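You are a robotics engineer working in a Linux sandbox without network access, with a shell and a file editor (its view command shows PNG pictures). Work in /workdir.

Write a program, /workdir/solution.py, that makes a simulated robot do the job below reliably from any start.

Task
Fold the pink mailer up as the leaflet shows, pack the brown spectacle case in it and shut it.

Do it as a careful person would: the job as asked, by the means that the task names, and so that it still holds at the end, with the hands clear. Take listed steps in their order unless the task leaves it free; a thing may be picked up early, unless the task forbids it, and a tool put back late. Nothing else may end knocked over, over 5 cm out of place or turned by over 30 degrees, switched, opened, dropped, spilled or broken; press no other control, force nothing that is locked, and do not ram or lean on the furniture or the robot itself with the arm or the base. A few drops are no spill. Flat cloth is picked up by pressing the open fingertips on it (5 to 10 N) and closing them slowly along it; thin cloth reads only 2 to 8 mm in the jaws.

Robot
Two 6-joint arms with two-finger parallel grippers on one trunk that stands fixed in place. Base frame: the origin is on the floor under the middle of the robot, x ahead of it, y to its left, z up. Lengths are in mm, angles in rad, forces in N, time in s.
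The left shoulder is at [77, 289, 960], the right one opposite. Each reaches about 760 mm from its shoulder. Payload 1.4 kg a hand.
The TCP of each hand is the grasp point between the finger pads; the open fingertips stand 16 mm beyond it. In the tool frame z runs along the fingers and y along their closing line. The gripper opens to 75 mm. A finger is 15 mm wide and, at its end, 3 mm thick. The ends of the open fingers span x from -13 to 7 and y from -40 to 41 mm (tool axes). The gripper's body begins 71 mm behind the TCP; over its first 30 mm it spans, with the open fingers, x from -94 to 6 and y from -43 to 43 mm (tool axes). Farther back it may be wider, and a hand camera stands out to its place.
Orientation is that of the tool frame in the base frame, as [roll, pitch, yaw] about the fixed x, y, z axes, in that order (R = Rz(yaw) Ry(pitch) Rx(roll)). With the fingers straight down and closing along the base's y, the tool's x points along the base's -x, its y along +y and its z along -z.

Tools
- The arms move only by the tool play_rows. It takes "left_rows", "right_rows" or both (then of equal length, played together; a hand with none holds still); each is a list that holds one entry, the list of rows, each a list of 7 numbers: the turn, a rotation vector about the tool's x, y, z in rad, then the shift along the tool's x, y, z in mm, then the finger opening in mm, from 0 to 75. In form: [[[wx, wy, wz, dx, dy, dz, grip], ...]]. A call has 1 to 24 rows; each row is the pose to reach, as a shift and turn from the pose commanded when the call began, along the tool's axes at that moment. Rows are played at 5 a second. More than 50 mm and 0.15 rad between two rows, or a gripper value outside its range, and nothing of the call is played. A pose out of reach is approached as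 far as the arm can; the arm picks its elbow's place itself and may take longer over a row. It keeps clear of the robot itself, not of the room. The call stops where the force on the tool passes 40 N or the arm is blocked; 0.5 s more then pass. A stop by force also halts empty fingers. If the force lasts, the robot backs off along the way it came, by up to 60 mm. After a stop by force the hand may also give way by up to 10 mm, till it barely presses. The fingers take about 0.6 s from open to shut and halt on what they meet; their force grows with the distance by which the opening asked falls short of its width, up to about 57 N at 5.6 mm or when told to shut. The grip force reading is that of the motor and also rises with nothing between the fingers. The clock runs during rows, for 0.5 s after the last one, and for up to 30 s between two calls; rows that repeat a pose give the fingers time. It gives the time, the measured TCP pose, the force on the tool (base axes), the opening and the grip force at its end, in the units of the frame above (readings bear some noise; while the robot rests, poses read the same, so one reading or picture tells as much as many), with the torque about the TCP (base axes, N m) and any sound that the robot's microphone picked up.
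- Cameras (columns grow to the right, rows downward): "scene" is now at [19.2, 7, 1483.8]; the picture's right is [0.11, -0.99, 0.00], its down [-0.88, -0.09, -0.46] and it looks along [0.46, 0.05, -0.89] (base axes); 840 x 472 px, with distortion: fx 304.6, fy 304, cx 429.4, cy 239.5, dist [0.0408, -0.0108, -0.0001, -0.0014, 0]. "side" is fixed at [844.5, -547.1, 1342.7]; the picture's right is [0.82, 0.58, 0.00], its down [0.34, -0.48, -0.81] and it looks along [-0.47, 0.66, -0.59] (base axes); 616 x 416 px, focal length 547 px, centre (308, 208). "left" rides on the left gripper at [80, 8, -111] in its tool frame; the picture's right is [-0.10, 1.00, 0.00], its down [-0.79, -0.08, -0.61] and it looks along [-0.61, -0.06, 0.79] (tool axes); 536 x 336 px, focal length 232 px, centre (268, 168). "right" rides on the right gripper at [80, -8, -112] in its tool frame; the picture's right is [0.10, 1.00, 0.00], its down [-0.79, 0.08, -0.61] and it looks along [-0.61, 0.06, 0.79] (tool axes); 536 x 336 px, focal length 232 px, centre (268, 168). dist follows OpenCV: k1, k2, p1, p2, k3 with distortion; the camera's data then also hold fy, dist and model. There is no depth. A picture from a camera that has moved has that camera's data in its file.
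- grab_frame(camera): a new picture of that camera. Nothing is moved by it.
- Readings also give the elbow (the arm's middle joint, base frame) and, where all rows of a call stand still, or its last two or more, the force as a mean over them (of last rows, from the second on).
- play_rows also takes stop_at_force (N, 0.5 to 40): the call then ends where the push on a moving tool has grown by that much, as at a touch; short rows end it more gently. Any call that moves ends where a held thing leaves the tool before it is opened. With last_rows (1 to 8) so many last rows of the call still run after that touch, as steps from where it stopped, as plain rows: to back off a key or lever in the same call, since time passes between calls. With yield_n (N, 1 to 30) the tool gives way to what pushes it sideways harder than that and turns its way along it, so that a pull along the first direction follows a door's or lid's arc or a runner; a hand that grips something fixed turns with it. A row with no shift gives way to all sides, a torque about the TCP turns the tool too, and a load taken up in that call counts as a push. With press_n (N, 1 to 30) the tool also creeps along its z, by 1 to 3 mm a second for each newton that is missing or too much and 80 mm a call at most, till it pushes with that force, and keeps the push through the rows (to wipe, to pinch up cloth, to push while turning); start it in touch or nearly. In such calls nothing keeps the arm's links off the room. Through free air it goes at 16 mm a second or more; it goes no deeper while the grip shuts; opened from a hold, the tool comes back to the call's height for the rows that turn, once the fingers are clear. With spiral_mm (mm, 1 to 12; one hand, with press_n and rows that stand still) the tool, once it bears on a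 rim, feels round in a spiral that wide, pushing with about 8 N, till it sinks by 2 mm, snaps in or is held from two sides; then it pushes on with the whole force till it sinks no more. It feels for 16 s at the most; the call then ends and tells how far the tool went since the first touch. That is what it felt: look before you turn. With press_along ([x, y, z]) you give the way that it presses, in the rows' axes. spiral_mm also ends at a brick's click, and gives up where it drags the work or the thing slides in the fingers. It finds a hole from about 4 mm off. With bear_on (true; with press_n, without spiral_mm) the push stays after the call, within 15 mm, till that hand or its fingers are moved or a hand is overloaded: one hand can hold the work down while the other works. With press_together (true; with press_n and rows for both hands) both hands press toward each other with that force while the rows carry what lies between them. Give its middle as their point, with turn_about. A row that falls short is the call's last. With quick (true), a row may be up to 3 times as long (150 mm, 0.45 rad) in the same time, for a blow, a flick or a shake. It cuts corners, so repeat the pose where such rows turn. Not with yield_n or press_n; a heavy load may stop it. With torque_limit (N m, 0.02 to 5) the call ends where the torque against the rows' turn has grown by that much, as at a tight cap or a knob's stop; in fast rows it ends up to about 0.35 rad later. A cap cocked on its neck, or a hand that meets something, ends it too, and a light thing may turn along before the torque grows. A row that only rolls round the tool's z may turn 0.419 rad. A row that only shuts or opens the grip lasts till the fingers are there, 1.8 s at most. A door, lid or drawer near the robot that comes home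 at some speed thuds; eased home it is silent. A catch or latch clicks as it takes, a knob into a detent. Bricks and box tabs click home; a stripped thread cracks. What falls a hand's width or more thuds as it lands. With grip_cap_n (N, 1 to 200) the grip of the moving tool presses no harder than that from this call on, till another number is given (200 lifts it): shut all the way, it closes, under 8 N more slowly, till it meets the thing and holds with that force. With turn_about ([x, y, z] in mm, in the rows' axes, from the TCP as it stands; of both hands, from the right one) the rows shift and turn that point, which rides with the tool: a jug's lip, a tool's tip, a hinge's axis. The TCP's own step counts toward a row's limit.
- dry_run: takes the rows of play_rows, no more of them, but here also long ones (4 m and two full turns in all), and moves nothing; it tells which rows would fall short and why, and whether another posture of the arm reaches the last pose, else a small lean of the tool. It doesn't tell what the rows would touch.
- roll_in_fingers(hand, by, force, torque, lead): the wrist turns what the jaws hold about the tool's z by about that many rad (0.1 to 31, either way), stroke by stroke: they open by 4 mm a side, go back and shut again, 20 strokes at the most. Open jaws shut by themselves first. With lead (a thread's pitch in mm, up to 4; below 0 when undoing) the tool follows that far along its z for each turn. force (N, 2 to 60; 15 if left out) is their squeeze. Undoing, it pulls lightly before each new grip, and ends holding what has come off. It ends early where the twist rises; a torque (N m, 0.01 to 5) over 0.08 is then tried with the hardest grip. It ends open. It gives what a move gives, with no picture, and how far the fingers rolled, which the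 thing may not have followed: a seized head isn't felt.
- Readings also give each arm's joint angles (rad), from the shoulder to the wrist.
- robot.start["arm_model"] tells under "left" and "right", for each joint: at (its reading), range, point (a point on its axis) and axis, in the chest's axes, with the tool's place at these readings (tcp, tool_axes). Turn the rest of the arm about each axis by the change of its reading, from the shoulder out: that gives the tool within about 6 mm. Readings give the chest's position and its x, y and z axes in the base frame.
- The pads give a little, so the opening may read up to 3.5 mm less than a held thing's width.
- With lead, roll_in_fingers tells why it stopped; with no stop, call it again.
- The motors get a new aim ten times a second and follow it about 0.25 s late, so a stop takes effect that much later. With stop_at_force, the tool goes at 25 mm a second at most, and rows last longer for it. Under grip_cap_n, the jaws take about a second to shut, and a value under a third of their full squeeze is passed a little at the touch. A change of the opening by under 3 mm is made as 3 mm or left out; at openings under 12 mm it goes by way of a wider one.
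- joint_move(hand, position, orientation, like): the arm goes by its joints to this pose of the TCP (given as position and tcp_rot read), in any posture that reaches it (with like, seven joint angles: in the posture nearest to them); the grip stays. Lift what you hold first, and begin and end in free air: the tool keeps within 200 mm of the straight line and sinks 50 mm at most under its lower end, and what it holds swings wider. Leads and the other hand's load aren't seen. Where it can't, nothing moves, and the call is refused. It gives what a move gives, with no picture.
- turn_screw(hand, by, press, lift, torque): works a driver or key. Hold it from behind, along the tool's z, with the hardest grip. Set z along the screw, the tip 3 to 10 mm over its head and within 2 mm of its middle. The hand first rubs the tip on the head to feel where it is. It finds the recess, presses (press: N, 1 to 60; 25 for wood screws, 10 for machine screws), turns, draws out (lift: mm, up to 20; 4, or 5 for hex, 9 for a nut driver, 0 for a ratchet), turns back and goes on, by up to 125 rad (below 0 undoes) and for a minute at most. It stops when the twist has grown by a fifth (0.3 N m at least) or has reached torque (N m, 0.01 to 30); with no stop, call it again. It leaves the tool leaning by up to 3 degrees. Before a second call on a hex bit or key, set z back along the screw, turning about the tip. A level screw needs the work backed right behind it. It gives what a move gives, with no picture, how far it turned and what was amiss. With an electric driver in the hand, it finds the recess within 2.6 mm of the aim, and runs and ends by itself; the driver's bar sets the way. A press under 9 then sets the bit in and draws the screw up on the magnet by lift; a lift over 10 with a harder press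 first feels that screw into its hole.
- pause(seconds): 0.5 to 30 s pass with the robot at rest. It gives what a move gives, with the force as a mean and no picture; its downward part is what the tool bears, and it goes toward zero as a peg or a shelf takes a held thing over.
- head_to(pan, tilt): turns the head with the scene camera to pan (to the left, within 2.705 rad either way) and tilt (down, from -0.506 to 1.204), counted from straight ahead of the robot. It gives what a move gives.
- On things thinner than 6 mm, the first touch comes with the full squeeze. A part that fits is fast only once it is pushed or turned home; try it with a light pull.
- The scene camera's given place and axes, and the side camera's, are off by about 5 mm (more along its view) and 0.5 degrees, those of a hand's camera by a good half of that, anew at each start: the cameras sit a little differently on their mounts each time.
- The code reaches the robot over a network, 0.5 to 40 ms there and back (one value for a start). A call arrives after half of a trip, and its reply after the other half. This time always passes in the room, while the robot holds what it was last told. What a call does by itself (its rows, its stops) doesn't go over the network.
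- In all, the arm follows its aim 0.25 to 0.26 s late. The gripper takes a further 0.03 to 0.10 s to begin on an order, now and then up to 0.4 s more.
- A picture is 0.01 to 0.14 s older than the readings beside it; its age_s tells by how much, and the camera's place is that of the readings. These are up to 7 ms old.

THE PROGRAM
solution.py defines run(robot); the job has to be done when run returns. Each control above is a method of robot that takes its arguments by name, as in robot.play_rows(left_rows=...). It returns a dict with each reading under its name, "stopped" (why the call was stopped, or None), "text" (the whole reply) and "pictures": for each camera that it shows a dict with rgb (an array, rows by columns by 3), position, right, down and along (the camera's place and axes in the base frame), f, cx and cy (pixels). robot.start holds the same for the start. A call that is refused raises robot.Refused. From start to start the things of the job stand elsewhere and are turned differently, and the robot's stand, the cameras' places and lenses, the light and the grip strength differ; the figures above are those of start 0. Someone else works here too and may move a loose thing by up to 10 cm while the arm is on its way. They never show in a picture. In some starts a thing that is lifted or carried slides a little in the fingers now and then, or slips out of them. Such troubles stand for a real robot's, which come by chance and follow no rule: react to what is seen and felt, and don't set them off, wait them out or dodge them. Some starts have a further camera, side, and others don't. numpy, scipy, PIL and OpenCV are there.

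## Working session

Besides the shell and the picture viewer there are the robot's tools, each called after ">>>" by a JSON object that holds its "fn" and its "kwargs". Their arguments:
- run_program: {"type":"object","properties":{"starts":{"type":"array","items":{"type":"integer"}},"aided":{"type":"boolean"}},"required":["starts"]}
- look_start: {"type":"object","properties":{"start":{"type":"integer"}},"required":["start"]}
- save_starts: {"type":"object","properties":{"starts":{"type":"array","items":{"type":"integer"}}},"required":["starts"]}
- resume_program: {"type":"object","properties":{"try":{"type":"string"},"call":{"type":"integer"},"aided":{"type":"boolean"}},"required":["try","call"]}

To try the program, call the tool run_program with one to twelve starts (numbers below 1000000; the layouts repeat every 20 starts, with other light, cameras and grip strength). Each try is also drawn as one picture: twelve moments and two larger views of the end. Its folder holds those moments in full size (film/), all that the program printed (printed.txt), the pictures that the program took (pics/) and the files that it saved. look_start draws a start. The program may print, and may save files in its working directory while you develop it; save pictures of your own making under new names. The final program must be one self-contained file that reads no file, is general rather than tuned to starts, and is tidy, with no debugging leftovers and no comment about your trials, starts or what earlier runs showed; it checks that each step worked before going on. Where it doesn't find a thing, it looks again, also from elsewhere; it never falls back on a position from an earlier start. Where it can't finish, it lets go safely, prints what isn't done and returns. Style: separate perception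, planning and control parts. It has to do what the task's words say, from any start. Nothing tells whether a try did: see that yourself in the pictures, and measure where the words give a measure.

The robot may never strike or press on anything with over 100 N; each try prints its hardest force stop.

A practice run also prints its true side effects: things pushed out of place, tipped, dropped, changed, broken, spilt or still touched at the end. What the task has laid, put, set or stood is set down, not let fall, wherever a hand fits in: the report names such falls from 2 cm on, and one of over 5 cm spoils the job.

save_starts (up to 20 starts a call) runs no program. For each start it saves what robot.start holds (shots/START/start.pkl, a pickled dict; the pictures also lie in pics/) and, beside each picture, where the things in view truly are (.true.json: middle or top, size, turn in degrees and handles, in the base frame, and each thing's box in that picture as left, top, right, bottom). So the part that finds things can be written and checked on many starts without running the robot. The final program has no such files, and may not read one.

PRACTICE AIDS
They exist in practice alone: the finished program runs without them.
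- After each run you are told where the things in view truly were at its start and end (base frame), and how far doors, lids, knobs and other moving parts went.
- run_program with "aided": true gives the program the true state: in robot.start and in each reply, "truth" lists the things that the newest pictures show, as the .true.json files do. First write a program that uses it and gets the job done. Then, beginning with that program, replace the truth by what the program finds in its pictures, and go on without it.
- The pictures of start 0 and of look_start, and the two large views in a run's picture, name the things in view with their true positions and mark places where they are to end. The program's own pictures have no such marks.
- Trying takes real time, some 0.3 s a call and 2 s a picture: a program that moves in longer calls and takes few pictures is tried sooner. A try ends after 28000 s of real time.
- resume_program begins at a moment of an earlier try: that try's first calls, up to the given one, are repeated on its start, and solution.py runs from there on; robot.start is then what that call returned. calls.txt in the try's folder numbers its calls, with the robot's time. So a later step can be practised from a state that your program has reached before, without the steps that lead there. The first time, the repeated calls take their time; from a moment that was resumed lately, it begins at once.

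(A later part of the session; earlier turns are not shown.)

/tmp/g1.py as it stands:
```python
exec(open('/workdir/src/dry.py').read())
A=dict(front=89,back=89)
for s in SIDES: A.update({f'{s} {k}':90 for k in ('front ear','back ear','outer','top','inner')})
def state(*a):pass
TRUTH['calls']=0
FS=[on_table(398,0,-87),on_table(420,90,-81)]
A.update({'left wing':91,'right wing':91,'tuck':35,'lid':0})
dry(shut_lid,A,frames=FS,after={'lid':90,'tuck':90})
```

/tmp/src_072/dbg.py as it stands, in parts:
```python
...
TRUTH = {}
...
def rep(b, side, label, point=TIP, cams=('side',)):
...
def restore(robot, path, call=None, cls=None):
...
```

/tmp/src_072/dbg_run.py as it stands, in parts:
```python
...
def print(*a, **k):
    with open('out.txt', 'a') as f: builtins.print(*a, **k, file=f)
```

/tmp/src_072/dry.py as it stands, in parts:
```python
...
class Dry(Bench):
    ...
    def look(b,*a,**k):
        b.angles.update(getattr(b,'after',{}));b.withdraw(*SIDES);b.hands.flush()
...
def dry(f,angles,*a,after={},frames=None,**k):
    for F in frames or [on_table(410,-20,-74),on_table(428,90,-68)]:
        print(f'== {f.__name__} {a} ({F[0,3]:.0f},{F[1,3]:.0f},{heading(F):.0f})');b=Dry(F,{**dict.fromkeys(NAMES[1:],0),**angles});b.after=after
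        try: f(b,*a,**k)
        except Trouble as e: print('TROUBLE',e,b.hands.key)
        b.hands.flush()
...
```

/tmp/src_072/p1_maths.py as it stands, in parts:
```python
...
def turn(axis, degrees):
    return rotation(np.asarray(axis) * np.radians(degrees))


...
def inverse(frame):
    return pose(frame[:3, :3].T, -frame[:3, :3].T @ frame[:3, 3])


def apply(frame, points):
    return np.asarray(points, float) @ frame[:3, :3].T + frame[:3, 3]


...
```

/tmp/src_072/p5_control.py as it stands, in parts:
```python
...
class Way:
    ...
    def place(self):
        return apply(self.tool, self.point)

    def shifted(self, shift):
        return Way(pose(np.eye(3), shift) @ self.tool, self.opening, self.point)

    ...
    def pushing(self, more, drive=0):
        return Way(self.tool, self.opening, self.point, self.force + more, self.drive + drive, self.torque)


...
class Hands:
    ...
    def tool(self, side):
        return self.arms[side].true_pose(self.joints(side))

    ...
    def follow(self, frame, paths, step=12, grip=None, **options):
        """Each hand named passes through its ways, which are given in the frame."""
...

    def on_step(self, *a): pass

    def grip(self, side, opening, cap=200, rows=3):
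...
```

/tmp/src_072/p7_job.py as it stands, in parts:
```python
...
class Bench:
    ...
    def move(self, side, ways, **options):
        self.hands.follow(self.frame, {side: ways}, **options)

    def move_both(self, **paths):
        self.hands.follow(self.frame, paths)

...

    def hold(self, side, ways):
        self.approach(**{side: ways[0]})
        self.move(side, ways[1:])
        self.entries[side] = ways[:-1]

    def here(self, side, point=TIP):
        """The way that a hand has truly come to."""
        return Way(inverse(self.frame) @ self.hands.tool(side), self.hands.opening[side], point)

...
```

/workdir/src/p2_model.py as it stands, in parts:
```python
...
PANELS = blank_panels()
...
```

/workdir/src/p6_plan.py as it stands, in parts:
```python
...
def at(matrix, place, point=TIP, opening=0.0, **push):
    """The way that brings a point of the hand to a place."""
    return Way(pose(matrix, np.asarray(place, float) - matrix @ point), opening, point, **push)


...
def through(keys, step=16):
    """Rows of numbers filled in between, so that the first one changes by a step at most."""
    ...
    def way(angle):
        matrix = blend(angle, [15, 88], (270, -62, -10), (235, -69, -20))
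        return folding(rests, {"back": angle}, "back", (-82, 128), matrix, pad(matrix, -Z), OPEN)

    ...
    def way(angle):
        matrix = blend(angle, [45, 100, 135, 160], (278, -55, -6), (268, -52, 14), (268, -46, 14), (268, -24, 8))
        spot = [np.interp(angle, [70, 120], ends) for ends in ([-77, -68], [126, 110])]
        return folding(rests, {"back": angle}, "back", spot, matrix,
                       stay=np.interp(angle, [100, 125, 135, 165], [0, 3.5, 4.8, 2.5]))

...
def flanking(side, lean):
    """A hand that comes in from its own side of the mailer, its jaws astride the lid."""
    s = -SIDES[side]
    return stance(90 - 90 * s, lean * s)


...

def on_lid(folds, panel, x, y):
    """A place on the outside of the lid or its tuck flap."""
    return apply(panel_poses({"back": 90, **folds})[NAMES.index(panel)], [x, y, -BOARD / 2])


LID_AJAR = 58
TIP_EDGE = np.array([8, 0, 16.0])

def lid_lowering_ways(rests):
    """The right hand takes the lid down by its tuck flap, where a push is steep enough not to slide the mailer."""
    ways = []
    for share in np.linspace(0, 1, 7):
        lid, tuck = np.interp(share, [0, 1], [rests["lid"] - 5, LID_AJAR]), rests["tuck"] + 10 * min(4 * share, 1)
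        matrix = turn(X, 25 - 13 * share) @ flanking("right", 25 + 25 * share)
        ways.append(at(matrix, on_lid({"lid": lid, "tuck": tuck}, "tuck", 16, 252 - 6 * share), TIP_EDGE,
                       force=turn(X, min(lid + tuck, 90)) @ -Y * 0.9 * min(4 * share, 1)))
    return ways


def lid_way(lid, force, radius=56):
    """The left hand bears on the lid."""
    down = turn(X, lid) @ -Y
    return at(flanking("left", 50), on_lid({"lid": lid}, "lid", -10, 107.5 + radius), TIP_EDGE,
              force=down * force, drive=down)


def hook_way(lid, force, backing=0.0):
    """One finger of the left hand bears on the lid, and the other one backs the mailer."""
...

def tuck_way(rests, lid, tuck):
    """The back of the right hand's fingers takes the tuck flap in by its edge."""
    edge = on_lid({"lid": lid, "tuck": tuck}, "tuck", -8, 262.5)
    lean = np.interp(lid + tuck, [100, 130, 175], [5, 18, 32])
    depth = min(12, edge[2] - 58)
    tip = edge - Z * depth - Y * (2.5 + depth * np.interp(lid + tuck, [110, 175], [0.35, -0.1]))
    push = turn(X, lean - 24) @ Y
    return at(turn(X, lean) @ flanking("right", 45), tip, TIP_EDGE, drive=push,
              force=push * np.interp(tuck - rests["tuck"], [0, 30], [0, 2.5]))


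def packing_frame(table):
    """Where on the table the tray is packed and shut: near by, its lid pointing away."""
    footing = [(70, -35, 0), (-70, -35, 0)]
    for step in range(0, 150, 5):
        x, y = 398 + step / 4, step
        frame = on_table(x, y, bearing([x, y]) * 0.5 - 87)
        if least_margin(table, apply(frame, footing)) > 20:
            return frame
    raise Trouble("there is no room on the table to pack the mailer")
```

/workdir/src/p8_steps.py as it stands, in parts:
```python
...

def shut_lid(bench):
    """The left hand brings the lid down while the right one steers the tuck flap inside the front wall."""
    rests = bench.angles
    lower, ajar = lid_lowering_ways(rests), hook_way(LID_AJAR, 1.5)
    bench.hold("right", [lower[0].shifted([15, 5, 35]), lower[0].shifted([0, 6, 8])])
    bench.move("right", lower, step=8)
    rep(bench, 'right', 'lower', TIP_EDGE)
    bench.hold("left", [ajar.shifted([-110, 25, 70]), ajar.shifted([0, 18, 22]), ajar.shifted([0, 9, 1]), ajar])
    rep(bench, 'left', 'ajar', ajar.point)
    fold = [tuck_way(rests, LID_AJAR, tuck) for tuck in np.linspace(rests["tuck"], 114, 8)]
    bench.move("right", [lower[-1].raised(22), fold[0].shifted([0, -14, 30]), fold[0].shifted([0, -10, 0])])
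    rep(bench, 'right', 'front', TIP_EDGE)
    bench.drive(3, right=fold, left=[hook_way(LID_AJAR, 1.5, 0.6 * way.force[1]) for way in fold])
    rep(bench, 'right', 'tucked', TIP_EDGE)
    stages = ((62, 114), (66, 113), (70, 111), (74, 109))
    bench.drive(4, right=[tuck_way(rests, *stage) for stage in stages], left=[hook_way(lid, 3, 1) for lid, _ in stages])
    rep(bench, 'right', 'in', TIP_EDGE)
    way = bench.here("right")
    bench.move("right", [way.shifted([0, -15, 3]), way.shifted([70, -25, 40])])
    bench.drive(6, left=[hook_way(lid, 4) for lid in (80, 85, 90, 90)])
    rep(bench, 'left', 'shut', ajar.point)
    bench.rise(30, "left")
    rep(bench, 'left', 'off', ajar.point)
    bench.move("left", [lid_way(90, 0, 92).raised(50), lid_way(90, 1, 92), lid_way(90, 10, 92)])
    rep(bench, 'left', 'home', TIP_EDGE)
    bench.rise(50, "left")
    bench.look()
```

```bash
cd /workdir/src; python3 - <<'E'
s=open('p6_plan.py').read()
a=s.index('def lid_lowering_ways');b=s.index('def lid_way')
s=s[:a]+'''def lid_crease_ways(rests):
    """The right hand takes the lid down, first by its tuck flap, where a push is steep enough not to slide it."""
    keys = [(-5, 0, 252, 25, 25, 0), (6, 8, 251, 24, 28, 0.7), (20, 12, 249, 21, 33, 0.9), (42, 10, 240, 16, 38, 0.9),
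            (56, 3, 224, 12, 40, 1), (66, 0, 209, 8, 40, 1), (82, 0, 200, 5, 40, 1), (83, 0, 200, 5, 40, 1)]
    ways = []
    for lid, bent, y, back, lean, force in through(keys, 9):
        if lid > rests["lid"] - 12:
            folds = {"lid": lid, "tuck": rests["tuck"] + bent}
            ways.append(at(turn(X, back) @ flanking("right", lean), on_lid(folds, 10, y), TIP_EDGE,
                           force=turn(X, min(lid + folds["tuck"], 90)) @ -Y * force))
    return ways


'''+s[b:]
s=s.replace('''def on_lid(folds, panel, x, y):
    """A place on the outside of the lid or its tuck flap."""
''','''def on_lid(folds, x, y):
    """A place on the outside of the lid or its tuck flap."""
    panel = "tuck" if y > PANELS["tuck"][1][1] else "lid"
''')
s=s.replace('on_lid({"lid": lid}, "lid", ','on_lid({"lid": lid}, ').replace('"tuck": tuck}, "tuck", -8, 262.5)','"tuck": tuck}, -10, 262.5)')
s=s.replace('depth = min(12, edge[2] - 58)','depth = min(np.interp(lid + tuck, [100, 170], [16, 10]), edge[2] - 58)')
open('p6_plan.py','w').write(s)
s=open('p8_steps.py').read()
a=s.index('def shut_lid');b=s.index("    rep(bench, 'right', 'front'")
s=s[:a]+'''def crease_lid(bench):
    """Takes the lid down once, so that it stays half shut."""
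    ways = lid_crease_ways(bench.angles)
    bench.hold("right", [ways[0].shifted([15, 5, 35]), ways[0].shifted([0, 6, 8])])
    bench.move("right", ways, step=8)
    rep(bench, 'right', 'lower', TIP_EDGE)
    bench.move("right", [ways[-1].shifted([0, 8, 40]), ways[-1].shifted([0, 30, 85]), ways[-1].shifted([40, 30, 110])])
    bench.look()


def shut_lid(bench):
    """The left hand brings the lid down while the right one steers the tuck flap inside the front wall."""
    rests = bench.angles
    ajar = hook_way(LID_AJAR, 0.3)
    bench.hold("left", [ajar.shifted([-110, 35, 70]), ajar.shifted([0, 22, 28]), ajar.shifted([0, 10, 4]), ajar.shifted([0, 2, 0])])
    rep(bench, 'left', 'ajar', ajar.point)
    fold = [tuck_way(rests, LID_AJAR, tuck) for tuck in np.linspace(rests["tuck"], 114, 8)]
    bench.hold("right", [fold[0].shifted([60, -22, 40]), fold[0].shifted([0, -14, 0])])
'''+s[b:]
s=s.replace("hook_way(LID_AJAR, 1.5, 0.6 * way.force[1])","hook_way(LID_AJAR, 0.8, 0.6 * way.force[1])")
open('p8_steps.py','w').write(s)
E
cat > x_b.py <<'E'
def run(robot):
    b = bench = restore(robot, '/workdir/runs/076_start0/s24.pkl')
    TRUTH['verbose'] = 1; TRUTH['skip'] = ('ear', 'outer', 'top', 'inner', 'front', 'back')
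    try:
        crease_lid(b)
        shut_lid(b)
    except Trouble as e: print('TROUBLE', e)
E
sed -i '$d' /tmp/g1.py; cat >> /tmp/g1.py <<'E'
dry(crease_lid,A,frames=FS,after={'lid':42})
A['lid']=44
dry(shut_lid,A,frames=FS,after={'lid':90,'tuck':90})
E
python3 /tmp/g1.py | head -22; ./mk x_b.py
```

```text
== crease_lid () (398,0,-87)
  crease_lid:318 n22 llim=6@1
  crease_lid:319 n31 r:tuck=-4@3
  crease_lid:321 n13 r:tuck=5@9
  crease_lid:322 n13 llim=6@13 rlim=6@13
== crease_lid () (420,90,-81)
  crease_lid:318 n20 llim=8@1
  crease_lid:319 n31 r:tuck=-4@3
  crease_lid:321 n13 r:tuck=5@9
  crease_lid:322 n9 llim=8@9
== shut_lid () (398,0,-87)
  shut_lid:329 n37 rlim=6@1 llim=7@14 l:back=2@37 l:lid=-3@37
  shut_lid:332 n21 r:tuck=3@21
  shut_lid:334 n17 l:back=1@1 l:lid=-5@1 r:front=3@15 r:tuck=-16@17
  shut_lid:337 n4 l:back=0@2 l:lid=-9@4 l:tuck=3@4 l:LW=6@4 r:front=3@4 r:tuck=-14@1
  shut_lid:340 n9 r:front=5@1 r:tuck=-4@1
  shut_lid:341 n4 l:back=-1@3 l:lid=-15@3 l:tuck=-1@3 l:LW=-3@3
  shut_lid:343 n4 l:back=-1@1 l:lid=-15@1 l:tuck=-8@4 l:LW=-3@1
  shut_lid:345 n15 l:lid=-18@13 l:tuck=-18@13 l:LW=-5@13
  shut_lid:347 n8 l:lid=-18@1 l:tuck=-18@1 l:LW=-5@1
  shut_lid:348 n23 llim=6@23 rlim=6@23 arms=15@13
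== shut_lid () (420,90,-81)
```

>>> {"fn": "resume_program", "kwargs": {"try": "076_start0", "call": 701, "aided": true}}

```text
start 0: the program ran to its end; ended at 1105 s after 49 calls; force stops 0; side effects: none; picture: runs/079_start0/film.png
truly, at the start (base frame, mm): pink mailer middle [401.0, 27.0, 741.0], turned -80.0 degrees; brown spectacle case middle [606.0, -123.0, 756.0], turned -175.0 degrees; pink mailer inside top [405.0, 28.0, 743.0], turned -80.0 degrees; pink mailer left front ear middle [301.0, 131.0, 741.0], turned to -0.0 degrees (shut 90.0, open 0.0); pink mailer left outer wall middle [380.0, 149.0, 741.0], turned to -0.0 degrees (shut 90.0, open 0.0); pink mailer front wall middle [321.0, 13.0, 741.0], turned to 0.0 degrees (shut 90.0, open 0.0); pink mailer left wall top middle [375.0, 178.0, 741.0], turned to 0.0 degrees (shut 90.0, open 0.0); pink mailer left inner wall middle [370.0, 206.0, 741.0], turned to 0.0 degrees (shut 90.0, open 0.0); pink mailer right front ear middle [342.0, -105.0, 741.0], turned to -0.0 degrees (shut 90.0, open 0.0); pink mailer left back ear middle [460.0, 159.0, 741.0], turned to 0.0 degrees (shut 90.0, open 0.0); pink mailer right wall top middle [428.0, -123.0, 741.0], turned to 0.0 degrees (shut 90.0, open 0.0); pink mailer right outer wall middle [423.0, -95.0, 741.0], turned to -0.0 degrees (shut 90.0, open 0.0); pink mailer back wall middle [482.0, 41.0, 741.0], turned to -0.0 degrees (shut 90.0, open 0.0); pink mailer right inner wall middle [433.0, -151.0, 741.0], turned to 0.0 degrees (shut 90.0, open 0.0); pink mailer left lid wing middle [544.0, 159.0, 741.0], turned to 0.0 degrees (shut 90.0, open 0.0); pink mailer right back ear middle [501.0, -77.0, 741.0], turned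 to 0.0 degrees (shut 90.0, open 0.0)
truly, at the end (base frame, mm): pink mailer middle [401.0, -20.0, 741.0], turned -82.0 degrees; brown spectacle case middle [423.0, -15.0, 759.0], turned -84.0 degrees; pink mailer tuck flap middle [352.0, -27.0, 868.0], turned to 31.9 degrees (shut 90.0, open 0.0); pink mailer left lid wing middle [389.0, 66.0, 816.0], turned to 91.7 degrees (shut 90.0, open 0.0); pink mailer right lid wing middle [414.0, -105.0, 816.0], turned to 90.8 degrees (shut 90.0, open 0.0); pink mailer left wall top middle [387.0, 74.0, 793.0], turned to 88.3 degrees (shut 90.0, open 0.0); pink mailer right wall top middle [415.0, -114.0, 793.0], turned to 81.0 degrees (shut 90.0, open 0.0); pink mailer lid middle [415.0, -18.0, 828.0], turned to 47.9 degrees (shut 90.0, open 0.0); pink mailer left outer wall middle [386.0, 78.0, 767.0], turned to 89.4 degrees (shut 90.0, open 0.0); pink mailer left inner wall middle [387.0, 71.0, 768.0], turned to 90.9 degrees (shut 90.0, open 0.0); pink mailer right outer wall middle [415.0, -117.0, 767.0], turned to 89.5 degrees (shut 90.0, open 0.0); pink mailer right inner wall middle [414.0, -110.0, 769.0], turned to 98.1 degrees (shut 90.0, open 0.0); pink mailer front wall middle [345.0, -28.0, 767.0], turned to 90.1 degrees (shut 90.0, open 0.0); pink mailer back wall middle [456.0, -12.0, 767.0], turned to 91.2 degrees (shut 90.0, open 0.0); leaflet middle [679.0, 277.0, 873.0], turned -44.0 degrees
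truly, parts that move: pink mailer left front ear turns from 90 (shut) to 0 (open) degrees: -0 at the start, -0 to -0 on the way, -0 at the end; pink mailer left outer wall turns from 90 (shut) to 0 (open) degrees: -0 at the start, -0 to 89.5 on the way, 89.4 at the end; pink mailer front wall turns from 90 (shut) to 0 (open) degrees: 0 at the start, 0 to 90.1 on the way, 90.1 at the end; pink mailer left wall top turns from 90 (shut) to 0 (open) degrees: 0 at the start, 0 to 88.3 on the way, 88.3 at the end; pink mailer left inner wall turns from 90 (shut) to 0 (open) degrees: 0 at the start, 0 to 90.9 on the way, 90.9 at the end; pink mailer right front ear turns from 90 (shut) to 0 (open) degrees: -0 at the start, -0 to -0 on the way, -0 at the end; pink mailer left back ear turns from 90 (shut) to 0 (open) degrees: 0 at the start, 0 to 0 on the way, 0 at the end; pink mailer right wall top turns from 90 (shut) to 0 (open) degrees: 0 at the start, 0 to 81 on the way, 81 at the end
```

```bash
/workdir/last
```

```text
/workdir/runs/079_start0
lower   r t1053 tip [  9. -42.  63.] err [-1. -7. -2.] rot 2 f [ 0. -3.  2.] w0/9N box [ 2.  1. 28.] LW=92 lid=76 tuck=46 RW=91
LOOK25 call 713 t1060 at 415,0,-88 moved [ 1.  1. 28.] vs [ 0.  0. -1.] 0.63 LI=91 LT=88 LFE=90 LO=89 RI=98 RFE=90 LBE=90 RT=81 RO=90 LW=92 front=90 RBE=90 back=91 lid=39 tuck=36 RW=91
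ajar    l t1069 tip [11. 21. 85.] err [1. 7. 3.] rot 1 f [ 1.  5. -1.] w65/0N box [-0. -0.  1.] LW=92 lid=47 tuck=36 RW=91
front   r t1075 tip [ -10. -103.   94.] err [-0.  1.  1.] rot 0 f [ 3. -2.  0.] w0/11N box [-0. -0.  1.] LW=92 lid=47 tuck=36 RW=91
  r [ -9. -89.  92.] err [ 1.  1. -1.] F0+0 box [-0. -0.  1.] lid=51
  l [11. 16. 83.] err [1. 4. 1.] F1+1 box [-0. -0.  1.] 
  r [ -9. -84.  85.] err [1. 4. 0.] F1-1 box [-0. -0.  1.] lid=53
  l [11. 12. 83.] err [ 1. -0.  1.] F1+1 box [-0. -0.  1.] 
  r [ -9. -84.  77.] err [ 1.  1. -1.] F2-1 box [ 1. -0.  1.] lid=55 tuck=38
  l [11. 10. 81.] err [ 1. -2. -1.] F2+1 box [ 1. -0.  1.] 
  r [ -9. -80.  70.] err [ 1. -1. -1.] F2-1 box [ 1. -0.  1.] tuck=46
  l [11. 10. 81.] err [ 1. -1. -0.] F2+0 box [ 1. -0.  1.] 
  r [ -8. -76.  63.] err [ 2. -4. -2.] F2-0 box [ 1. -1.  2.] tuck=53
  l [12. 12. 81.] err [ 2. -0. -1.] F2+0 box [ 1. -1.  2.] 
  r [ -9. -70.  56.] err [ 1. -5. -4.] F2+1 box [ 1. -1.  4.] tuck=61
  l [12. 13. 81.] err [ 2.  1. -1.] F2+0 box [ 1. -1.  4.] 
  r [ -8. -61.  53.] err [ 2. -6. -5.] F2+2 box [ 1. -1.  8.] tuck=66
  l [13. 16. 81.] err [ 3.  4. -1.] F2+0 box [ 1. -1.  8.] 
  r [-11. -48.  57.] err [-1. -2. -1.] F2+3 box [-0. -1. 15.] lid=54 tuck=69
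  l [15. 22. 84.] err [ 5. 10.  3.] F2+2 box [-0. -1. 15.] 
tucked  r t1083 tip [-11. -48.  57.] err [-1. -2. -1.] rot 0 f [ 0. -6.  2.] w0/10N box [-0. -1. 15.] LW=92 lid=54 tuck=69 RW=91
  r [-11. -54.  54.] err [-1. -7. -4.] F2+2 box [-0. -2. 15.] lid=58 tuck=62
  l [15. 20. 81.] err [ 5. 10.  3.] F4+2 box [-0. -2. 15.] 
  r [-11. -54.  54.] err [-1. -5. -4.] F2+3 box [-0. -2. 15.] tuck=60
  l [13. 19. 81.] err [ 3. 11.  6.] F4+4 box [-0. -2. 15.] 
  r [-11. -56.  54.] err [-1. -5. -4.] F2+4 box [-0. -2. 15.] lid=60 tuck=55
  l [14. 18. 79.] err [ 4. 12.  7.] F3+4 box [-0. -2. 15.] 
  r [-11. -55.  57.] err [-1. -2. -1.] F2+4 box [-0. -2. 16.] tuck=54
  l [14. 23. 77.] err [ 4. 17.  9.] F3+4 box [-0. -2. 16.] 
in      r t1086 tip [-11. -55.  57.] err [-1. -2. -1.] rot 0 f [-1. -6. -2.] w0/11N box [-0. -2. 16.] LW=92 lid=59 tuck=54 RW=91
  l [ 7. -0. 54.] err [-3. -4. -9.] F4-2 box [ 9.  8. -2.] back=92 lid=86 tuck=27
  l [12.  4. 59.] err [2. 1. 0.] F4-2 box [ 9.  8. -2.] lid=80
  l [14.  8. 58.] err [4. 5. 4.] F4-1 box [ 9.  8. -2.] 
  l [13.  8. 57.] err [3. 5. 3.] F4-1 box [ 9.  8. -2.] 
shut    l t1092 tip [14.  6. 58.] err [3. 5. 3.] rot 1 f [1. 0. 3.] w59/0N box [ 9.  8. -2.] LW=92 lid=81 tuck=27 RW=91
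off     l t1094 tip [15.  8. 86.] err [ 1.  2. -2.] rot 0 f [-1. -0. -1.] w59/0N box [ 9.  8. -2.] LW=92 lid=61 tuck=31 RW=91
home    l t1097 tip [ -9. -31.  53.] err [ 1.  5. -1.] rot 1 f [-0. -1. 12.] w0/44N box [ 9.  8. -2.] LW=92 lid=87 tuck=30 RW=91
LOOK26 call 750 t1104 at 412,-7,-80 moved [ 8.  7. -3.] vs [ 0. -1. -1.] 0.74 LI=91 LT=88 LFE=90 LO=89 RI=98 RFE=90 LBE=90 RT=81 RO=90 LW=92 front=90 RBE=90 back=91 lid=48 tuck=32 RW=91
```

```bash
cd /workdir/src; python3 - <<'E'
s=open('p5_control.py').read()
s=s.replace('''    def on_step(self, *a): pass
''','''    def chase(self, frame, paths, most=14):
        """Follows the ways one by one, aiming beyond them by how far each hand lags in any direction."""
        lead = {side: np.zeros(3) for side in paths}
        for ways in zip(*paths.values()):
            ways = dict(zip(paths, ways))
            self.follow(frame, {side: [way.shifted(lead[side]).pushing(way.force)]
                                for side, way in ways.items()}, 6)
            for side, way in ways.items():
                lead[side] += 0.7 * (way.place() - apply(inverse(frame) @ self.tool(side), way.point))
                lead[side] *= most / max(np.linalg.norm(lead[side]), most)
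                self.on_step(side, frame, way, np.linalg.norm(lead[side]))

    def on_step(self, *a): pass
''')
open('p5_control.py','w').write(s)
s=open('p7_job.py').read()
s=s.replace('''    def hold(self, side, ways):''','''    def chase(self, **paths):
        self.hands.chase(self.frame, paths)

    def hold(self, side, ways):''')
open('p7_job.py','w').write(s)
s=open('p6_plan.py').read()
a=s.index('def tuck_way');b=s.index('def packing_frame')
s=s[:a]+'''def tuck_way(rests, lid, tuck):
    """The back of the right hand's fingers takes the tuck flap in by its edge."""
    edge = on_lid({"lid": lid, "tuck": tuck}, -8, 262.5)
    lean = np.interp(lid + tuck, [135, 155, 175], [2, 15, 30])
    depth = min(12, edge[2] - 59)
    tip = edge - Z * depth - Y * (2.5 + depth * np.interp(lid + tuck, [135, 175], [0.3, -0.1]))
    push = turn(X, lean - 24) @ Y
    return at(turn(X, lean) @ flanking("right", 45), tip, TIP_EDGE, drive=push,
              force=push * np.interp(tuck - rests["tuck"], [-5, 30], [0, 3]))


'''+s[b:]
s=s.replace('''(42, 10, 240, 16, 38, 0.9),
            (56, 3, 224, 12, 40, 1), (66, 0, 209, 8, 40, 1), (82, 0, 200, 5, 40, 1), (83, 0, 200, 5, 40, 1)]''','''(42, 10, 246, 16, 38, 0.9),
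            (60, 10, 243, 12, 40, 1), (78, 10, 240, 8, 40, 1)]''')
open('p6_plan.py','w').write(s)
s=open('p8_steps.py').read()
a=s.index('def shut_lid');b=s.index("    way = bench.here(\"right\")\n    bench.move(\"right\", [way.shifted([0, -15, 3])")
s=s[:a]+'''def shut_lid(bench):
    """The left hand brings the lid down while the right one steers the tuck flap inside the front wall."""
    rests = bench.angles
    ajar = hook_way(LID_AJAR + 2, 0.6)
    bench.hold("left", [ajar.shifted([-110, 35, 70]), ajar.shifted([0, 22, 28]), ajar.shifted([0, 10, 4])])
    fold = [tuck_way(rests, LID_AJAR, tuck) for tuck in (*np.linspace(rests["tuck"], 114, 10), 114)]
    bench.hold("right", [fold[0].shifted([60, -22, 40]), fold[0].shifted([0, -14, 4])])
    bench.chase(left=[ajar] * 3 + [ajar.pushing(-0.8 * way.force * Y) for way in fold],
                right=[fold[0].shifted([0, -y, 4]) for y in (10, 4, 0)] + fold)
    rep(bench, 'right', 'tucked', TIP_EDGE)
    stages = ((62, 114), (66, 113), (70, 111), (74, 109))
    bench.chase(right=[tuck_way(rests, *stage) for stage in stages], left=[hook_way(lid + 2, 3, 2) for lid, _ in stages])
    rep(bench, 'right', 'in', TIP_EDGE)
'''+s[b:]
open('p8_steps.py','w').write(s)
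E
python3 /tmp/g1.py | sed -n '11,22p'; ./mk x_b.py
```

```text
  shut_lid:331 n20 r:tuck=6@20
  shut_lid:332 n22 l:back=1@2 l:lid=-5@2 l:LW=7@2 r:front=4@20 r:tuck=-18@17
  shut_lid:336 n4 l:back=0@4 l:lid=-11@4 l:tuck=4@4 l:LW=4@4 r:front=4@4 r:tuck=-17@1
  shut_lid:339 n9 r:front=7@1 r:tuck=-7@1
  shut_lid:340 n4 l:back=-1@3 l:lid=-15@3 l:tuck=-2@3 l:LW=-3@3
  shut_lid:342 n4 l:back=-1@1 l:lid=-15@1 l:tuck=-8@4 l:LW=-3@1
  shut_lid:344 n15 l:lid=-18@13 l:tuck=-18@13 l:LW=-5@13
  shut_lid:346 n8 l:lid=-18@1 l:tuck=-18@1 l:LW=-5@1
  shut_lid:347 n22 llim=6@22 rlim=6@22 arms=17@11
== shut_lid () (420,90,-81)
  shut_lid:329 n37 rlim=10@13 llim=8@14 l:back=7@37 l:lid=-1@37
  shut_lid:331 n22 r:tuck=6@22
```

>>> {"fn": "resume_program", "kwargs": {"try": "076_start0", "call": 701, "aided": true}}

```text
start 0: the program ran to its end; ended at 1109 s after 53 calls; force stops 0; side effects: none; picture: runs/080_start0/film.png
truly, at the start (base frame, mm): pink mailer middle [401.0, 27.0, 741.0], turned -80.0 degrees; brown spectacle case middle [606.0, -123.0, 756.0], turned -175.0 degrees; pink mailer inside top [405.0, 28.0, 743.0], turned -80.0 degrees; pink mailer left front ear middle [301.0, 131.0, 741.0], turned to -0.0 degrees (shut 90.0, open 0.0); pink mailer left outer wall middle [380.0, 149.0, 741.0], turned to -0.0 degrees (shut 90.0, open 0.0); pink mailer front wall middle [321.0, 13.0, 741.0], turned to 0.0 degrees (shut 90.0, open 0.0); pink mailer left wall top middle [375.0, 178.0, 741.0], turned to 0.0 degrees (shut 90.0, open 0.0); pink mailer left inner wall middle [370.0, 206.0, 741.0], turned to 0.0 degrees (shut 90.0, open 0.0); pink mailer right front ear middle [342.0, -105.0, 741.0], turned to -0.0 degrees (shut 90.0, open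 0.0); pink mailer left back ear middle [460.0, 159.0, 741.0], turned to 0.0 degrees (shut 90.0, open 0.0); pink mailer right wall top middle [428.0, -123.0, 741.0], turned to 0.0 degrees (shut 90.0, open 0.0); pink mailer right outer wall middle [423.0, -95.0, 741.0], turned to -0.0 degrees (shut 90.0, open 0.0); pink mailer back wall middle [482.0, 41.0, 741.0], turned to -0.0 degrees (shut 90.0, open 0.0); pink mailer right inner wall middle [433.0, -151.0, 741.0], turned to 0.0 degrees (shut 90.0, open 0.0); pink mailer left lid wing middle [544.0, 159.0, 741.0], turned to 0.0 degrees (shut 90.0, open 0.0); pink mailer right back ear middle [501.0, -77.0, 741.0], turned to 0.0 degrees (shut 90.0, open 0.0)
truly, at the end (base frame, mm): pink mailer middle [382.0, -11.0, 741.0], turned -88.0 degrees; brown spectacle case middle [406.0, -9.0, 759.0], turned -90.0 degrees; pink mailer left lid wing middle [379.0, 75.0, 813.0], turned to 91.7 degrees (shut 90.0, open 0.0); pink mailer right lid wing middle [386.0, -98.0, 813.0], turned to 90.9 degrees (shut 90.0, open 0.0); pink mailer tuck flap middle [330.0, -14.0, 860.0], turned to 40.3 degrees (shut 90.0, open 0.0); pink mailer left wall top middle [378.0, 84.0, 793.0], turned to 88.3 degrees (shut 90.0, open 0.0); pink mailer right wall top middle [386.0, -106.0, 793.0], turned to 81.0 degrees (shut 90.0, open 0.0); pink mailer left outer wall middle [378.0, 87.0, 767.0], turned to 89.4 degrees (shut 90.0, open 0.0); pink mailer left inner wall middle [378.0, 80.0, 768.0], turned to 90.9 degrees (shut 90.0, open 0.0); pink mailer lid middle [395.0, -11.0, 827.0], turned to 50.5 degrees (shut 90.0, open 0.0); pink mailer right outer wall middle [386.0, -110.0, 767.0], turned to 89.5 degrees (shut 90.0, open 0.0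); pink mailer right inner wall middle [386.0, -103.0, 769.0], turned to 98.1 degrees (shut 90.0, open 0.0); pink mailer front wall middle [326.0, -14.0, 767.0], turned to 90.2 degrees (shut 90.0, open 0.0); pink mailer back wall middle [438.0, -9.0, 767.0], turned to 90.9 degrees (shut 90.0, open 0.0); leaflet middle [679.0, 277.0, 873.0], turned -44.0 degrees
truly, parts that move: pink mailer left front ear turns from 90 (shut) to 0 (open) degrees: -0 at the start, -0 to -0 on the way, -0 at the end; pink mailer left outer wall turns from 90 (shut) to 0 (open) degrees: -0 at the start, -0 to 89.5 on the way, 89.4 at the end; pink mailer front wall turns from 90 (shut) to 0 (open) degrees: 0 at the start, 0 to 90.2 on the way, 90.2 at the end; pink mailer left wall top turns from 90 (shut) to 0 (open) degrees: 0 at the start, 0 to 88.3 on the way, 88.3 at the end; pink mailer left inner wall turns from 90 (shut) to 0 (open) degrees: 0 at the start, 0 to 90.9 on the way, 90.9 at the end; pink mailer right front ear turns from 90 (shut) to 0 (open) degrees: -0 at the start, -0 to -0 on the way, -0 at the end; pink mailer left back ear turns from 90 (shut) to 0 (open) degrees: 0 at the start, 0 to 0 on the way, 0 at the end; pink mailer right wall top turns from 90 (shut) to 0 (open) degrees: 0 at the start, 0 to 81 on the way, 81 at the end
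```

```bash
/workdir/last
```

```text
/workdir/runs/080_start0
lower   r t1053 tip [ 11. -79.  61.] err [ 1. -8. -3.] rot 2 f [-1. -1.  2.] w0/9N box [-0.  2. -0.] LW=92 lid=72 tuck=52 RW=91
LOOK25 call 713 t1059 at 388,-0,-90 moved [-1.  2.  1.] vs [ 0.  1. -1.] 0.71 LI=91 LT=88 LFE=90 LO=89 RI=98 RFE=90 LBE=90 RT=81 RO=90 LW=92 front=90 RBE=90 back=91 lid=37 tuck=36 RW=91
  l [11. 18. 82.] err [1. 7. 2.] F1+5 box [-0. -1.  1.] lid=51
  l [11. 13. 82.] err [1. 2. 2.] F1+7 box [-0. -1.  1.] lid=54
  l [11. 12. 81.] err [1. 1. 0.] F1+7 box [-0. -1.  1.] lid=55
  l [10. 10. 80.] err [ 0. -1. -0.] F1+7 box [-0. -1.  1.] lid=56
  r [ -7. -85.  97.] err [ 1.  2. -0.] F0+2 box [-0. -1.  1.] 
  l [10.  9. 80.] err [-0. -2.  0.] F1+5 box [-0. -1.  0.] tuck=39
  r [ -7. -85.  90.] err [ 1.  2. -0.] F1+3 box [-0. -1.  0.] 
  l [10.  9. 80.] err [-0. -2. -0.] F2+4 box [-0. -1.  0.] lid=58 tuck=46
  r [ -7. -85.  82.] err [ 1.  1. -1.] F2+4 box [-0. -1.  0.] 
  l [11.  8. 80.] err [ 1. -2. -1.] F2+3 box [-0. -1.  1.] tuck=51
  r [ -8. -83.  78.] err [ 0. -1.  0.] F3+4 box [-0. -1.  1.] 
  l [10.  9. 79.] err [ 0. -2. -1.] F3+2 box [-0. -2.  1.] tuck=57
  r [ -9. -81.  72.] err [-1. -2.  0.] F3+3 box [-0. -2.  1.] 
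  l [10. 11. 79.] err [-0.  0. -1.] F3+2 box [-0. -3.  4.] tuck=62
  r [ -9. -77.  68.] err [-1. -2.  1.] F3+1 box [-0. -3.  4.] 
  l [10. 13. 78.] err [ 0.  2. -2.] F3+3 box [-0. -3.  6.] lid=59 tuck=67
  r [ -9. -70.  63.] err [-1. -2.  1.] F3+2 box [-0. -3.  6.] 
  l [ 9. 14. 78.] err [-1.  3. -2.] F3+5 box [-0. -3.  6.] tuck=74
  r [ -9. -65.  57.] err [-1. -4. -2.] F3+5 box [-0. -3.  6.] 
  l [ 9. 15. 78.] err [-1.  5. -2.] F3+8 box [ 1. -3.  9.] tuck=76
  r [ -8. -60.  56.] err [ 0. -6. -3.] F3+10 box [ 1. -3.  9.] 
  l [10. 15. 81.] err [-0.  4.  1.] F3+11 box [ 1. -3.  9.] lid=57 tuck=89
  r [ -8. -49.  55.] err [ 0. -2. -4.] F3+12 box [ 1. -3.  9.] 
  l [11. 15. 85.] err [1. 4. 5.] F3+13 box [ 1. -2.  9.] lid=54 tuck=93
  r [ -7. -46.  59.] err [1. 0. 0.] F3+12 box [ 1. -2.  9.] 
tucked  r t1086 tip [ -7. -46.  59.] err [  1. -10.  -6.] rot 3 f [-1. -5. -1.] w0/9N box [ 1. -2.  9.] LW=92 lid=54 tuck=93 RW=91
  r [ -6. -48.  58.] err [ 2. -1. -1.] F3+2 box [ 1. -2.  9.] lid=57 tuck=88
  l [12. 15. 82.] err [2. 6. 5.] F4+6 box [ 1. -2.  9.] 
  r [ -6. -53.  55.] err [ 2. -4. -4.] F3+6 box [ 1. -2.  9.] lid=59 tuck=82
  l [13. 13. 80.] err [3. 5. 6.] F4+11 box [ 1. -2.  9.] 
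  r [ -6. -56.  54.] err [ 2. -5. -5.] F3+11 box [ 1. -2.  9.] lid=60 tuck=78
  l [15. 10. 80.] err [5. 4. 9.] F4+14 box [ 1. -2.  9.] 
  r [ -7. -59.  53.] err [ 1. -6. -6.] F3+14 box [ 1. -2.  9.] lid=61 tuck=75
  l [15. 11. 77.] err [ 5.  6. 10.] F4+14 box [ 1. -2.  9.] 
in      r t1090 tip [ -7. -59.  53.] err [  5. -13. -13.] rot 3 f [-1. -5. -4.] w0/9N box [ 1. -2.  9.] LW=92 lid=61 tuck=75 RW=91
  l [10.  8. 61.] err [-0.  4. -2.] F4-0 box [ 1. -2.  5.] lid=78 tuck=48
  l [10.  7. 55.] err [-0.  4. -4.] F4-1 box [ 1. -2.  5.] lid=85
  l [11.  9. 54.] err [1. 6. 0.] F4-1 box [ 1. -2.  4.] lid=86 tuck=47
  l [11.  8. 54.] err [1. 5. 0.] F4-1 box [ 1. -2.  4.] 
shut    l t1097 tip [12.  6. 55.] err [1. 5. 0.] rot 1 f [1. 1. 2.] w58/0N box [ 1. -2.  4.] LW=92 lid=86 tuck=47 RW=91
off     l t1098 tip [14.  9. 86.] err [3. 4. 2.] rot 1 f [ 1. -0. -1.] w58/0N box [ 1. -2.  4.] LW=92 lid=55 tuck=47 RW=91
home    l t1102 tip [ -8. -31.  54.] err [2. 5. 0.] rot 1 f [-1.  1. 10.] w0/0N box [ 1. -3. -1.] LW=92 lid=86 tuck=37 RW=91
LOOK26 call 754 t1109 at 393,-0,-86 moved [ 4. -0.  6.] vs [ 0.  1. -1.] 0.75 LI=91 LT=88 LFE=90 LO=89 RI=98 RFE=90 LBE=90 RT=81 RO=90 LW=92 front=90 RBE=90 back=91 lid=50 tuck=40 RW=91
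```

```bash
cd /workdir/src; python3 - <<'E'
s=open('p6_plan.py').read()
a=s.index('def tuck_way');b=s.index('def packing_frame')
s=s[:a]+'''def tuck_ways(rests):
    """Both hands' ways: the back of the right one's fingers takes the tuck flap in by its edge."""
    lefts, rights = [], []
    folds = [(LID_AJAR, tuck) for tuck in np.linspace(rests["tuck"], 130, 10)]
    for lid, tuck in [*folds, folds[-1], (62, 128), (66, 126), (71, 123), (76, 120)]:
        edge = on_lid({"lid": lid, "tuck": tuck}, -8, 262.5)
        lean = np.interp(lid + tuck, [135, 160, 188], [2, 14, 30])
        depth = min(12, edge[2] - 60)
        tip = edge - Z * depth - Y * (2.5 + depth * np.interp(lid + tuck, [135, 175], [0.3, -0.1]))
        push, force = turn(X, lean - 24) @ Y, np.interp(tuck - rests["tuck"], [-5, 45], [0, 5])
        rights.append(at(turn(X, lean) @ flanking("right", 45), tip, TIP_EDGE, force=push * force, drive=push))
        bearing_down = np.interp(lid + tuck, [110, 188, 192], [0.8, 4, 6.5])
        lefts.append(hook_way(lid + 2, bearing_down, 0.8 * force - 0.35 * bearing_down))
    return lefts, rights


'''+s[b:]
open('p6_plan.py','w').write(s)
s=open('p8_steps.py').read()
a=s.index('def shut_lid');b=s.index("    way = bench.here(\"right\")\n    bench.move(\"right\", [way.shifted([0, -15, 3])")
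s=s[:a]+'''def shut_lid(bench):
    """The left hand brings the lid down while the right one steers the tuck flap inside the front wall."""
    hook, fold = tuck_ways(bench.angles)
    ajar = hook[0]
    bench.hold("left", [ajar.shifted([-110, 35, 70]), ajar.shifted([0, 22, 28]), ajar.shifted([0, 10, 4])])
    bench.hold("right", [fold[0].shifted([60, -22, 40]), fold[0].shifted([0, -14, 4])])
    bench.chase(left=[ajar] * 3 + hook, right=[fold[0].shifted([0, -y, 4]) for y in (10, 4, 0)] + fold)
    rep(bench, 'right', 'in', TIP_EDGE)
'''+s[b:]
s=s.replace('''    bench.move("right", [way.shifted([0, -15, 3]), way.shifted([70, -25, 40])])''','''    bench.move_both(right=[way.shifted([0, -30, 5]), way.shifted([70, -40, 40])], left=[hook_way(78, 4)])
    rep(bench, 'left', 'alone', ajar.point)''')
open('p8_steps.py','w').write(s)
E
cat > x_b.py <<'E'
def run(robot):
    b = bench = restore(robot, '/workdir/runs/080_start0/s25.pkl')
    TRUTH['verbose'] = 1; TRUTH['skip'] = ('ear', 'outer', 'top', 'inner', 'front', 'back')
    try:
        shut_lid(b)
    except Trouble as e: print('TROUBLE', e)
E
python3 /tmp/g1.py | sed -n '11,32p' | cut -c1-150; ./mk x_b.py
```

```text
  shut_lid:330 n20 r:tuck=6@20
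  shut_lid:331 n28 l:back=-0@28 l:lid=-12@28 l:tuck=3@28 l:LW=3@28 r:front=6@18 r:lid=4@23 r:tuck=-18@13 r:RW=6@23
  shut_lid:334 n10 l:back=-0@1 l:lid=-12@1 l:tuck=3@1 l:LW=3@1 r:front=6@1 r:tuck=-13@1
  shut_lid:336 n4 l:back=-1@3 l:lid=-15@3 l:tuck=-1@3 l:LW=-3@3
  shut_lid:338 n4 l:back=-1@1 l:lid=-15@1 l:tuck=-8@4 l:LW=-3@1
  shut_lid:340 n15 l:lid=-18@13 l:tuck=-18@13 l:LW=-5@13
  shut_lid:342 n8 l:lid=-18@1 l:tuck=-18@1 l:LW=-5@1
  shut_lid:343 n22 llim=6@22 rlim=6@22 arms=15@11
== shut_lid () (420,90,-81)
  shut_lid:329 n37 rlim=10@13 llim=8@14 l:back=7@37 l:lid=-1@37
  shut_lid:330 n22 r:tuck=6@22
  shut_lid:331 n29 l:back=-0@29 l:lid=-12@29 l:tuck=3@29 l:LW=3@29 r:front=6@19 r:lid=4@24 r:tuck=-18@14 r:RW=6@24
  shut_lid:334 n10 l:back=-0@1 l:lid=-12@1 l:tuck=3@1 l:LW=3@1 r:front=6@1 r:tuck=-13@1
  shut_lid:336 n4 l:back=-1@3 l:lid=-15@3 l:tuck=-1@3 l:LW=-3@3
  shut_lid:338 n4 l:back=-1@1 l:lid=-15@1 l:tuck=-8@4 l:LW=-3@1
  shut_lid:340 n15 l:lid=-18@13 l:tuck=-18@13 l:LW=-5@13
  shut_lid:342 n8 l:lid=-18@1 l:tuck=-18@1 l:LW=-5@1
  shut_lid:343 n17 llim=8@17
```

>>> {"fn": "resume_program", "kwargs": {"try": "080_start0", "call": 713, "aided": true}}

```text
start 0: the program ran to its end; ended at 1108 s after 41 calls; force stops 0; side effects: none; picture: runs/081_start0/film.png
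truly, at the start (base frame, mm): pink mailer middle [401.0, 27.0, 741.0], turned -80.0 degrees; brown spectacle case middle [606.0, -123.0, 756.0], turned -175.0 degrees; pink mailer inside top [405.0, 28.0, 743.0], turned -80.0 degrees; pink mailer left front ear middle [301.0, 131.0, 741.0], turned to -0.0 degrees (shut 90.0, open 0.0); pink mailer left outer wall middle [380.0, 149.0, 741.0], turned to -0.0 degrees (shut 90.0, open 0.0); pink mailer front wall middle [321.0, 13.0, 741.0], turned to 0.0 degrees (shut 90.0, open 0.0); pink mailer left wall top middle [375.0, 178.0, 741.0], turned to 0.0 degrees (shut 90.0, open 0.0); pink mailer left inner wall middle [370.0, 206.0, 741.0], turned to 0.0 degrees (shut 90.0, open 0.0); pink mailer right front ear middle [342.0, -105.0, 741.0], turned to -0.0 degrees (shut 90.0, open 0.0); pink mailer left back ear middle [460.0, 159.0, 741.0], turned to 0.0 degrees (shut 90.0, open 0.0); pink mailer right wall top middle [428.0, -123.0, 741.0], turned to 0.0 degrees (shut 90.0, open 0.0); pink mailer right outer wall middle [423.0, -95.0, 741.0], turned to -0.0 degrees (shut 90.0, open 0.0); pink mailer back wall middle [482.0, 41.0, 741.0], turned to -0.0 degrees (shut 90.0, open 0.0); pink mailer right inner wall middle [433.0, -151.0, 741.0], turned to 0.0 degrees (shut 90.0, open 0.0); pink mailer left lid wing middle [544.0, 159.0, 741.0], turned to 0.0 degrees (shut 90.0, open 0.0); pink mailer right back ear middle [501.0, -77.0, 741.0], turned to 0.0 degrees (shut 90.0, open 0.0)
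truly, at the end (base frame, mm): pink mailer middle [372.0, -9.0, 741.0], turned -91.0 degrees; pink mailer right lid wing middle [370.0, -96.0, 813.0], turned to 90.9 degrees (shut 90.0, open 0.0); pink mailer left lid wing middle [373.0, 77.0, 813.0], turned to 91.7 degrees (shut 90.0, open 0.0); pink mailer tuck flap middle [319.0, -9.0, 856.0], turned to 49.3 degrees (shut 90.0, open 0.0); pink mailer right wall top middle [370.0, -104.0, 793.0], turned to 81.0 degrees (shut 90.0, open 0.0); pink mailer left wall top middle [373.0, 86.0, 793.0], turned to 88.3 degrees (shut 90.0, open 0.0); pink mailer right outer wall middle [370.0, -108.0, 767.0], turned to 89.5 degrees (shut 90.0, open 0.0); pink mailer right inner wall middle [370.0, -101.0, 769.0], turned to 98.1 degrees (shut 90.0, open 0.0); pink mailer left outer wall middle [373.0, 89.0, 767.0], turned to 89.5 degrees (shut 90.0, open 0.0); pink mailer lid middle [384.0, -9.0, 827.0], turned to 50.6 degrees (shut 90.0, open 0.0); pink mailer left inner wall middle [373.0, 82.0, 768.0], turned to 90.9 degrees (shut 90.0, open 0.0); pink mailer front wall middle [315.0, -8.0, 767.0], turned to 90.5 degrees (shut 90.0, open 0.0); pink mailer back wall middle [428.0, -10.0, 767.0], turned to 91.2 degrees (shut 90.0, open 0.0); leaflet middle [679.0, 277.0, 873.0], turned -44.0 degrees
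truly, parts that move: pink mailer left front ear turns from 90 (shut) to 0 (open) degrees: -0 at the start, -0 to -0 on the way, -0 at the end; pink mailer left outer wall turns from 90 (shut) to 0 (open) degrees: -0 at the start, -0 to 89.5 on the way, 89.5 at the end; pink mailer front wall turns from 90 (shut) to 0 (open) degrees: 0 at the start, 0 to 90.5 on the way, 90.5 at the end; pink mailer left wall top turns from 90 (shut) to 0 (open) degrees: 0 at the start, 0 to 88.3 on the way, 88.3 at the end; pink mailer left inner wall turns from 90 (shut) to 0 (open) degrees: 0 at the start, 0 to 90.9 on the way, 90.9 at the end; pink mailer right front ear turns from 90 (shut) to 0 (open) degrees: -0 at the start, -0 to -0 on the way, -0 at the end; pink mailer left back ear turns from 90 (shut) to 0 (open) degrees: 0 at the start, 0 to 0 on the way, 0 at the end; pink mailer right wall top turns from 90 (shut) to 0 (open) degrees: 0 at the start, 0 to 81 on the way, 81 at the end
```

```bash
/workdir/last
```

```text
/workdir/runs/081_start0
  l [11. 16. 82.] err [1. 5. 2.] F1+4 box [-0. -1.  1.] lid=52
  l [11. 12. 81.] err [1. 1. 1.] F1+5 box [-0. -1.  1.] lid=54
  l [10. 11. 81.] err [ 0. -0.  0.] F1+5 box [-0. -1.  1.] lid=56
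  l [10. 11. 81.] err [0. 0. 0.] F1+5 box [-0. -1.  1.] 
  r [ -8. -84.  98.] err [-0.  3.  1.] F0+2 box [-0. -1.  1.] 
  l [10.  9. 80.] err [ 0. -1. -1.] F2+4 box [-0. -1.  1.] lid=58 tuck=38
  r [ -7. -84.  89.] err [ 1.  2. -0.] F2+4 box [-0. -1.  1.] 
  l [11.  8. 80.] err [ 1. -3. -1.] F2+3 box [ 1. -1.  0.] tuck=48
  r [ -7. -83.  80.] err [ 1.  2. -1.] F3+5 box [ 1. -1.  0.] 
  l [10.  8. 79.] err [ 0. -3. -1.] F3+3 box [ 1. -1.  0.] tuck=56
  r [ -8. -81.  73.] err [ 0. -1. -1.] F4+5 box [ 1. -1.  0.] 
  l [10.  8. 80.] err [ 0. -3. -1.] F4+4 box [ 1. -1.  1.] tuck=67
  r [ -8. -77.  67.] err [ 0. -1. -1.] F5+4 box [ 1. -1.  1.] 
  l [10. 10. 79.] err [-0. -1. -2.] F5+4 box [ 1. -2.  3.] lid=59 tuck=72
  r [ -7. -70.  63.] err [ 1. -2.  1.] F5+4 box [ 1. -2.  3.] 
  l [ 9. 12. 78.] err [-1.  1. -2.] F5+4 box [ 1. -2.  5.] tuck=78
  r [ -7. -63.  59.] err [ 1. -4. -1.] F5+4 box [ 1. -2.  5.] 
  l [ 8. 13. 79.] err [-2.  2. -1.] F5+3 box [ 1. -2.  5.] lid=58 tuck=87
  r [ -7. -56.  56.] err [ 1. -5. -4.] F5+8 box [ 1. -2.  5.] 
  l [10. 14. 82.] err [0. 3. 2.] F5+2 box [ 1. -2.  6.] lid=55 tuck=99
  r [ -7. -45.  57.] err [ 1. -3. -3.] F5+11 box [ 1. -2.  6.] 
  l [11. 13. 85.] err [1. 2. 5.] F6+3 box [ 1. -2.  5.] lid=53 tuck=110
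  r [ -7. -34.  58.] err [ 1. -1. -2.] F5+12 box [ 1. -2.  5.] 
  l [12. 13. 85.] err [2. 2. 5.] F6+7 box [ 1. -2.  5.] tuck=111
  r [ -7. -33.  59.] err [ 1.  0. -1.] F5+13 box [ 1. -2.  5.] 
  l [12. 13. 84.] err [2. 4. 6.] F6+12 box [ 1. -2.  4.] 
  r [ -6. -35.  59.] err [ 2.  2. -1.] F5+13 box [ 1. -2.  4.] 
  l [11. 17. 80.] err [ 1. 10.  6.] F7+14 box [ 1. -2.  4.] tuck=109
  r [ -6. -37.  60.] err [ 2.  3. -0.] F5+14 box [ 1. -2.  4.] 
  l [12. 16. 77.] err [ 2. 10.  8.] F7+14 box [ 1. -1.  3.] lid=54 tuck=102
  r [ -6. -44.  58.] err [ 2. -2. -2.] F5+14 box [ 1. -1.  3.] 
  l [13. 17. 76.] err [ 3. 12. 11.] F7+14 box [ 1. -1.  3.] 
  r [ -6. -45.  58.] err [ 2. -0. -2.] F5+14 box [ 1. -1.  3.] 
in      r t1090 tip [ -6. -45.  58.] err [ 11.  -5. -12.] rot 3 f [-2. -2. -5.] w0/9N box [ 1. -1.  3.] LW=92 lid=54 tuck=102 RW=91
alone   l t1093 tip [ 6.  3. 59.] err [-4.  0. -6.] rot 2 f [-1. -1.  4.] w61/1N box [ 2. -1.  2.] LW=92 lid=81 tuck=56 RW=91
  l [ 5.  5. 55.] err [-5.  1. -8.] F4-2 box [ 2. -1.  2.] lid=84
  l [ 9.  4. 56.] err [-1.  0. -2.] F4-2 box [ 2. -1.  2.] 
  l [11.  7. 56.] err [1. 4. 3.] F4-2 box [ 2. -1.  2.] 
  l [11.  7. 56.] err [1. 4. 2.] F4-1 box [ 2. -1.  2.] 
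shut    l t1096 tip [12.  5. 56.] err [1. 4. 2.] rot 1 f [1. 2. 2.] w61/1N box [ 2. -1.  2.] LW=92 lid=84 tuck=56 RW=91
off     l t1097 tip [16.  7. 88.] err [4. 2. 2.] rot 1 f [ 0. -0. -1.] w61/0N box [ 2. -1.  2.] LW=92 lid=54 tuck=56 RW=91
home    l t1101 tip [ -7. -29.  54.] err [3. 6. 1.] rot 1 f [ 0.  1. 11.] w0/20N box [ 1. -3. -4.] LW=92 lid=86 tuck=46 RW=91
LOOK26 call 754 t1108 at 383,2,-89 moved [ 1. -2. -5.] vs [ 0.  1. -1.] 0.79 LI=91 LT=88 LFE=90 LO=90 RI=98 RFE=90 LBE=90 RT=81 RO=90 LW=92 front=90 RBE=90 back=91 lid=51 tuck=49 RW=91
```

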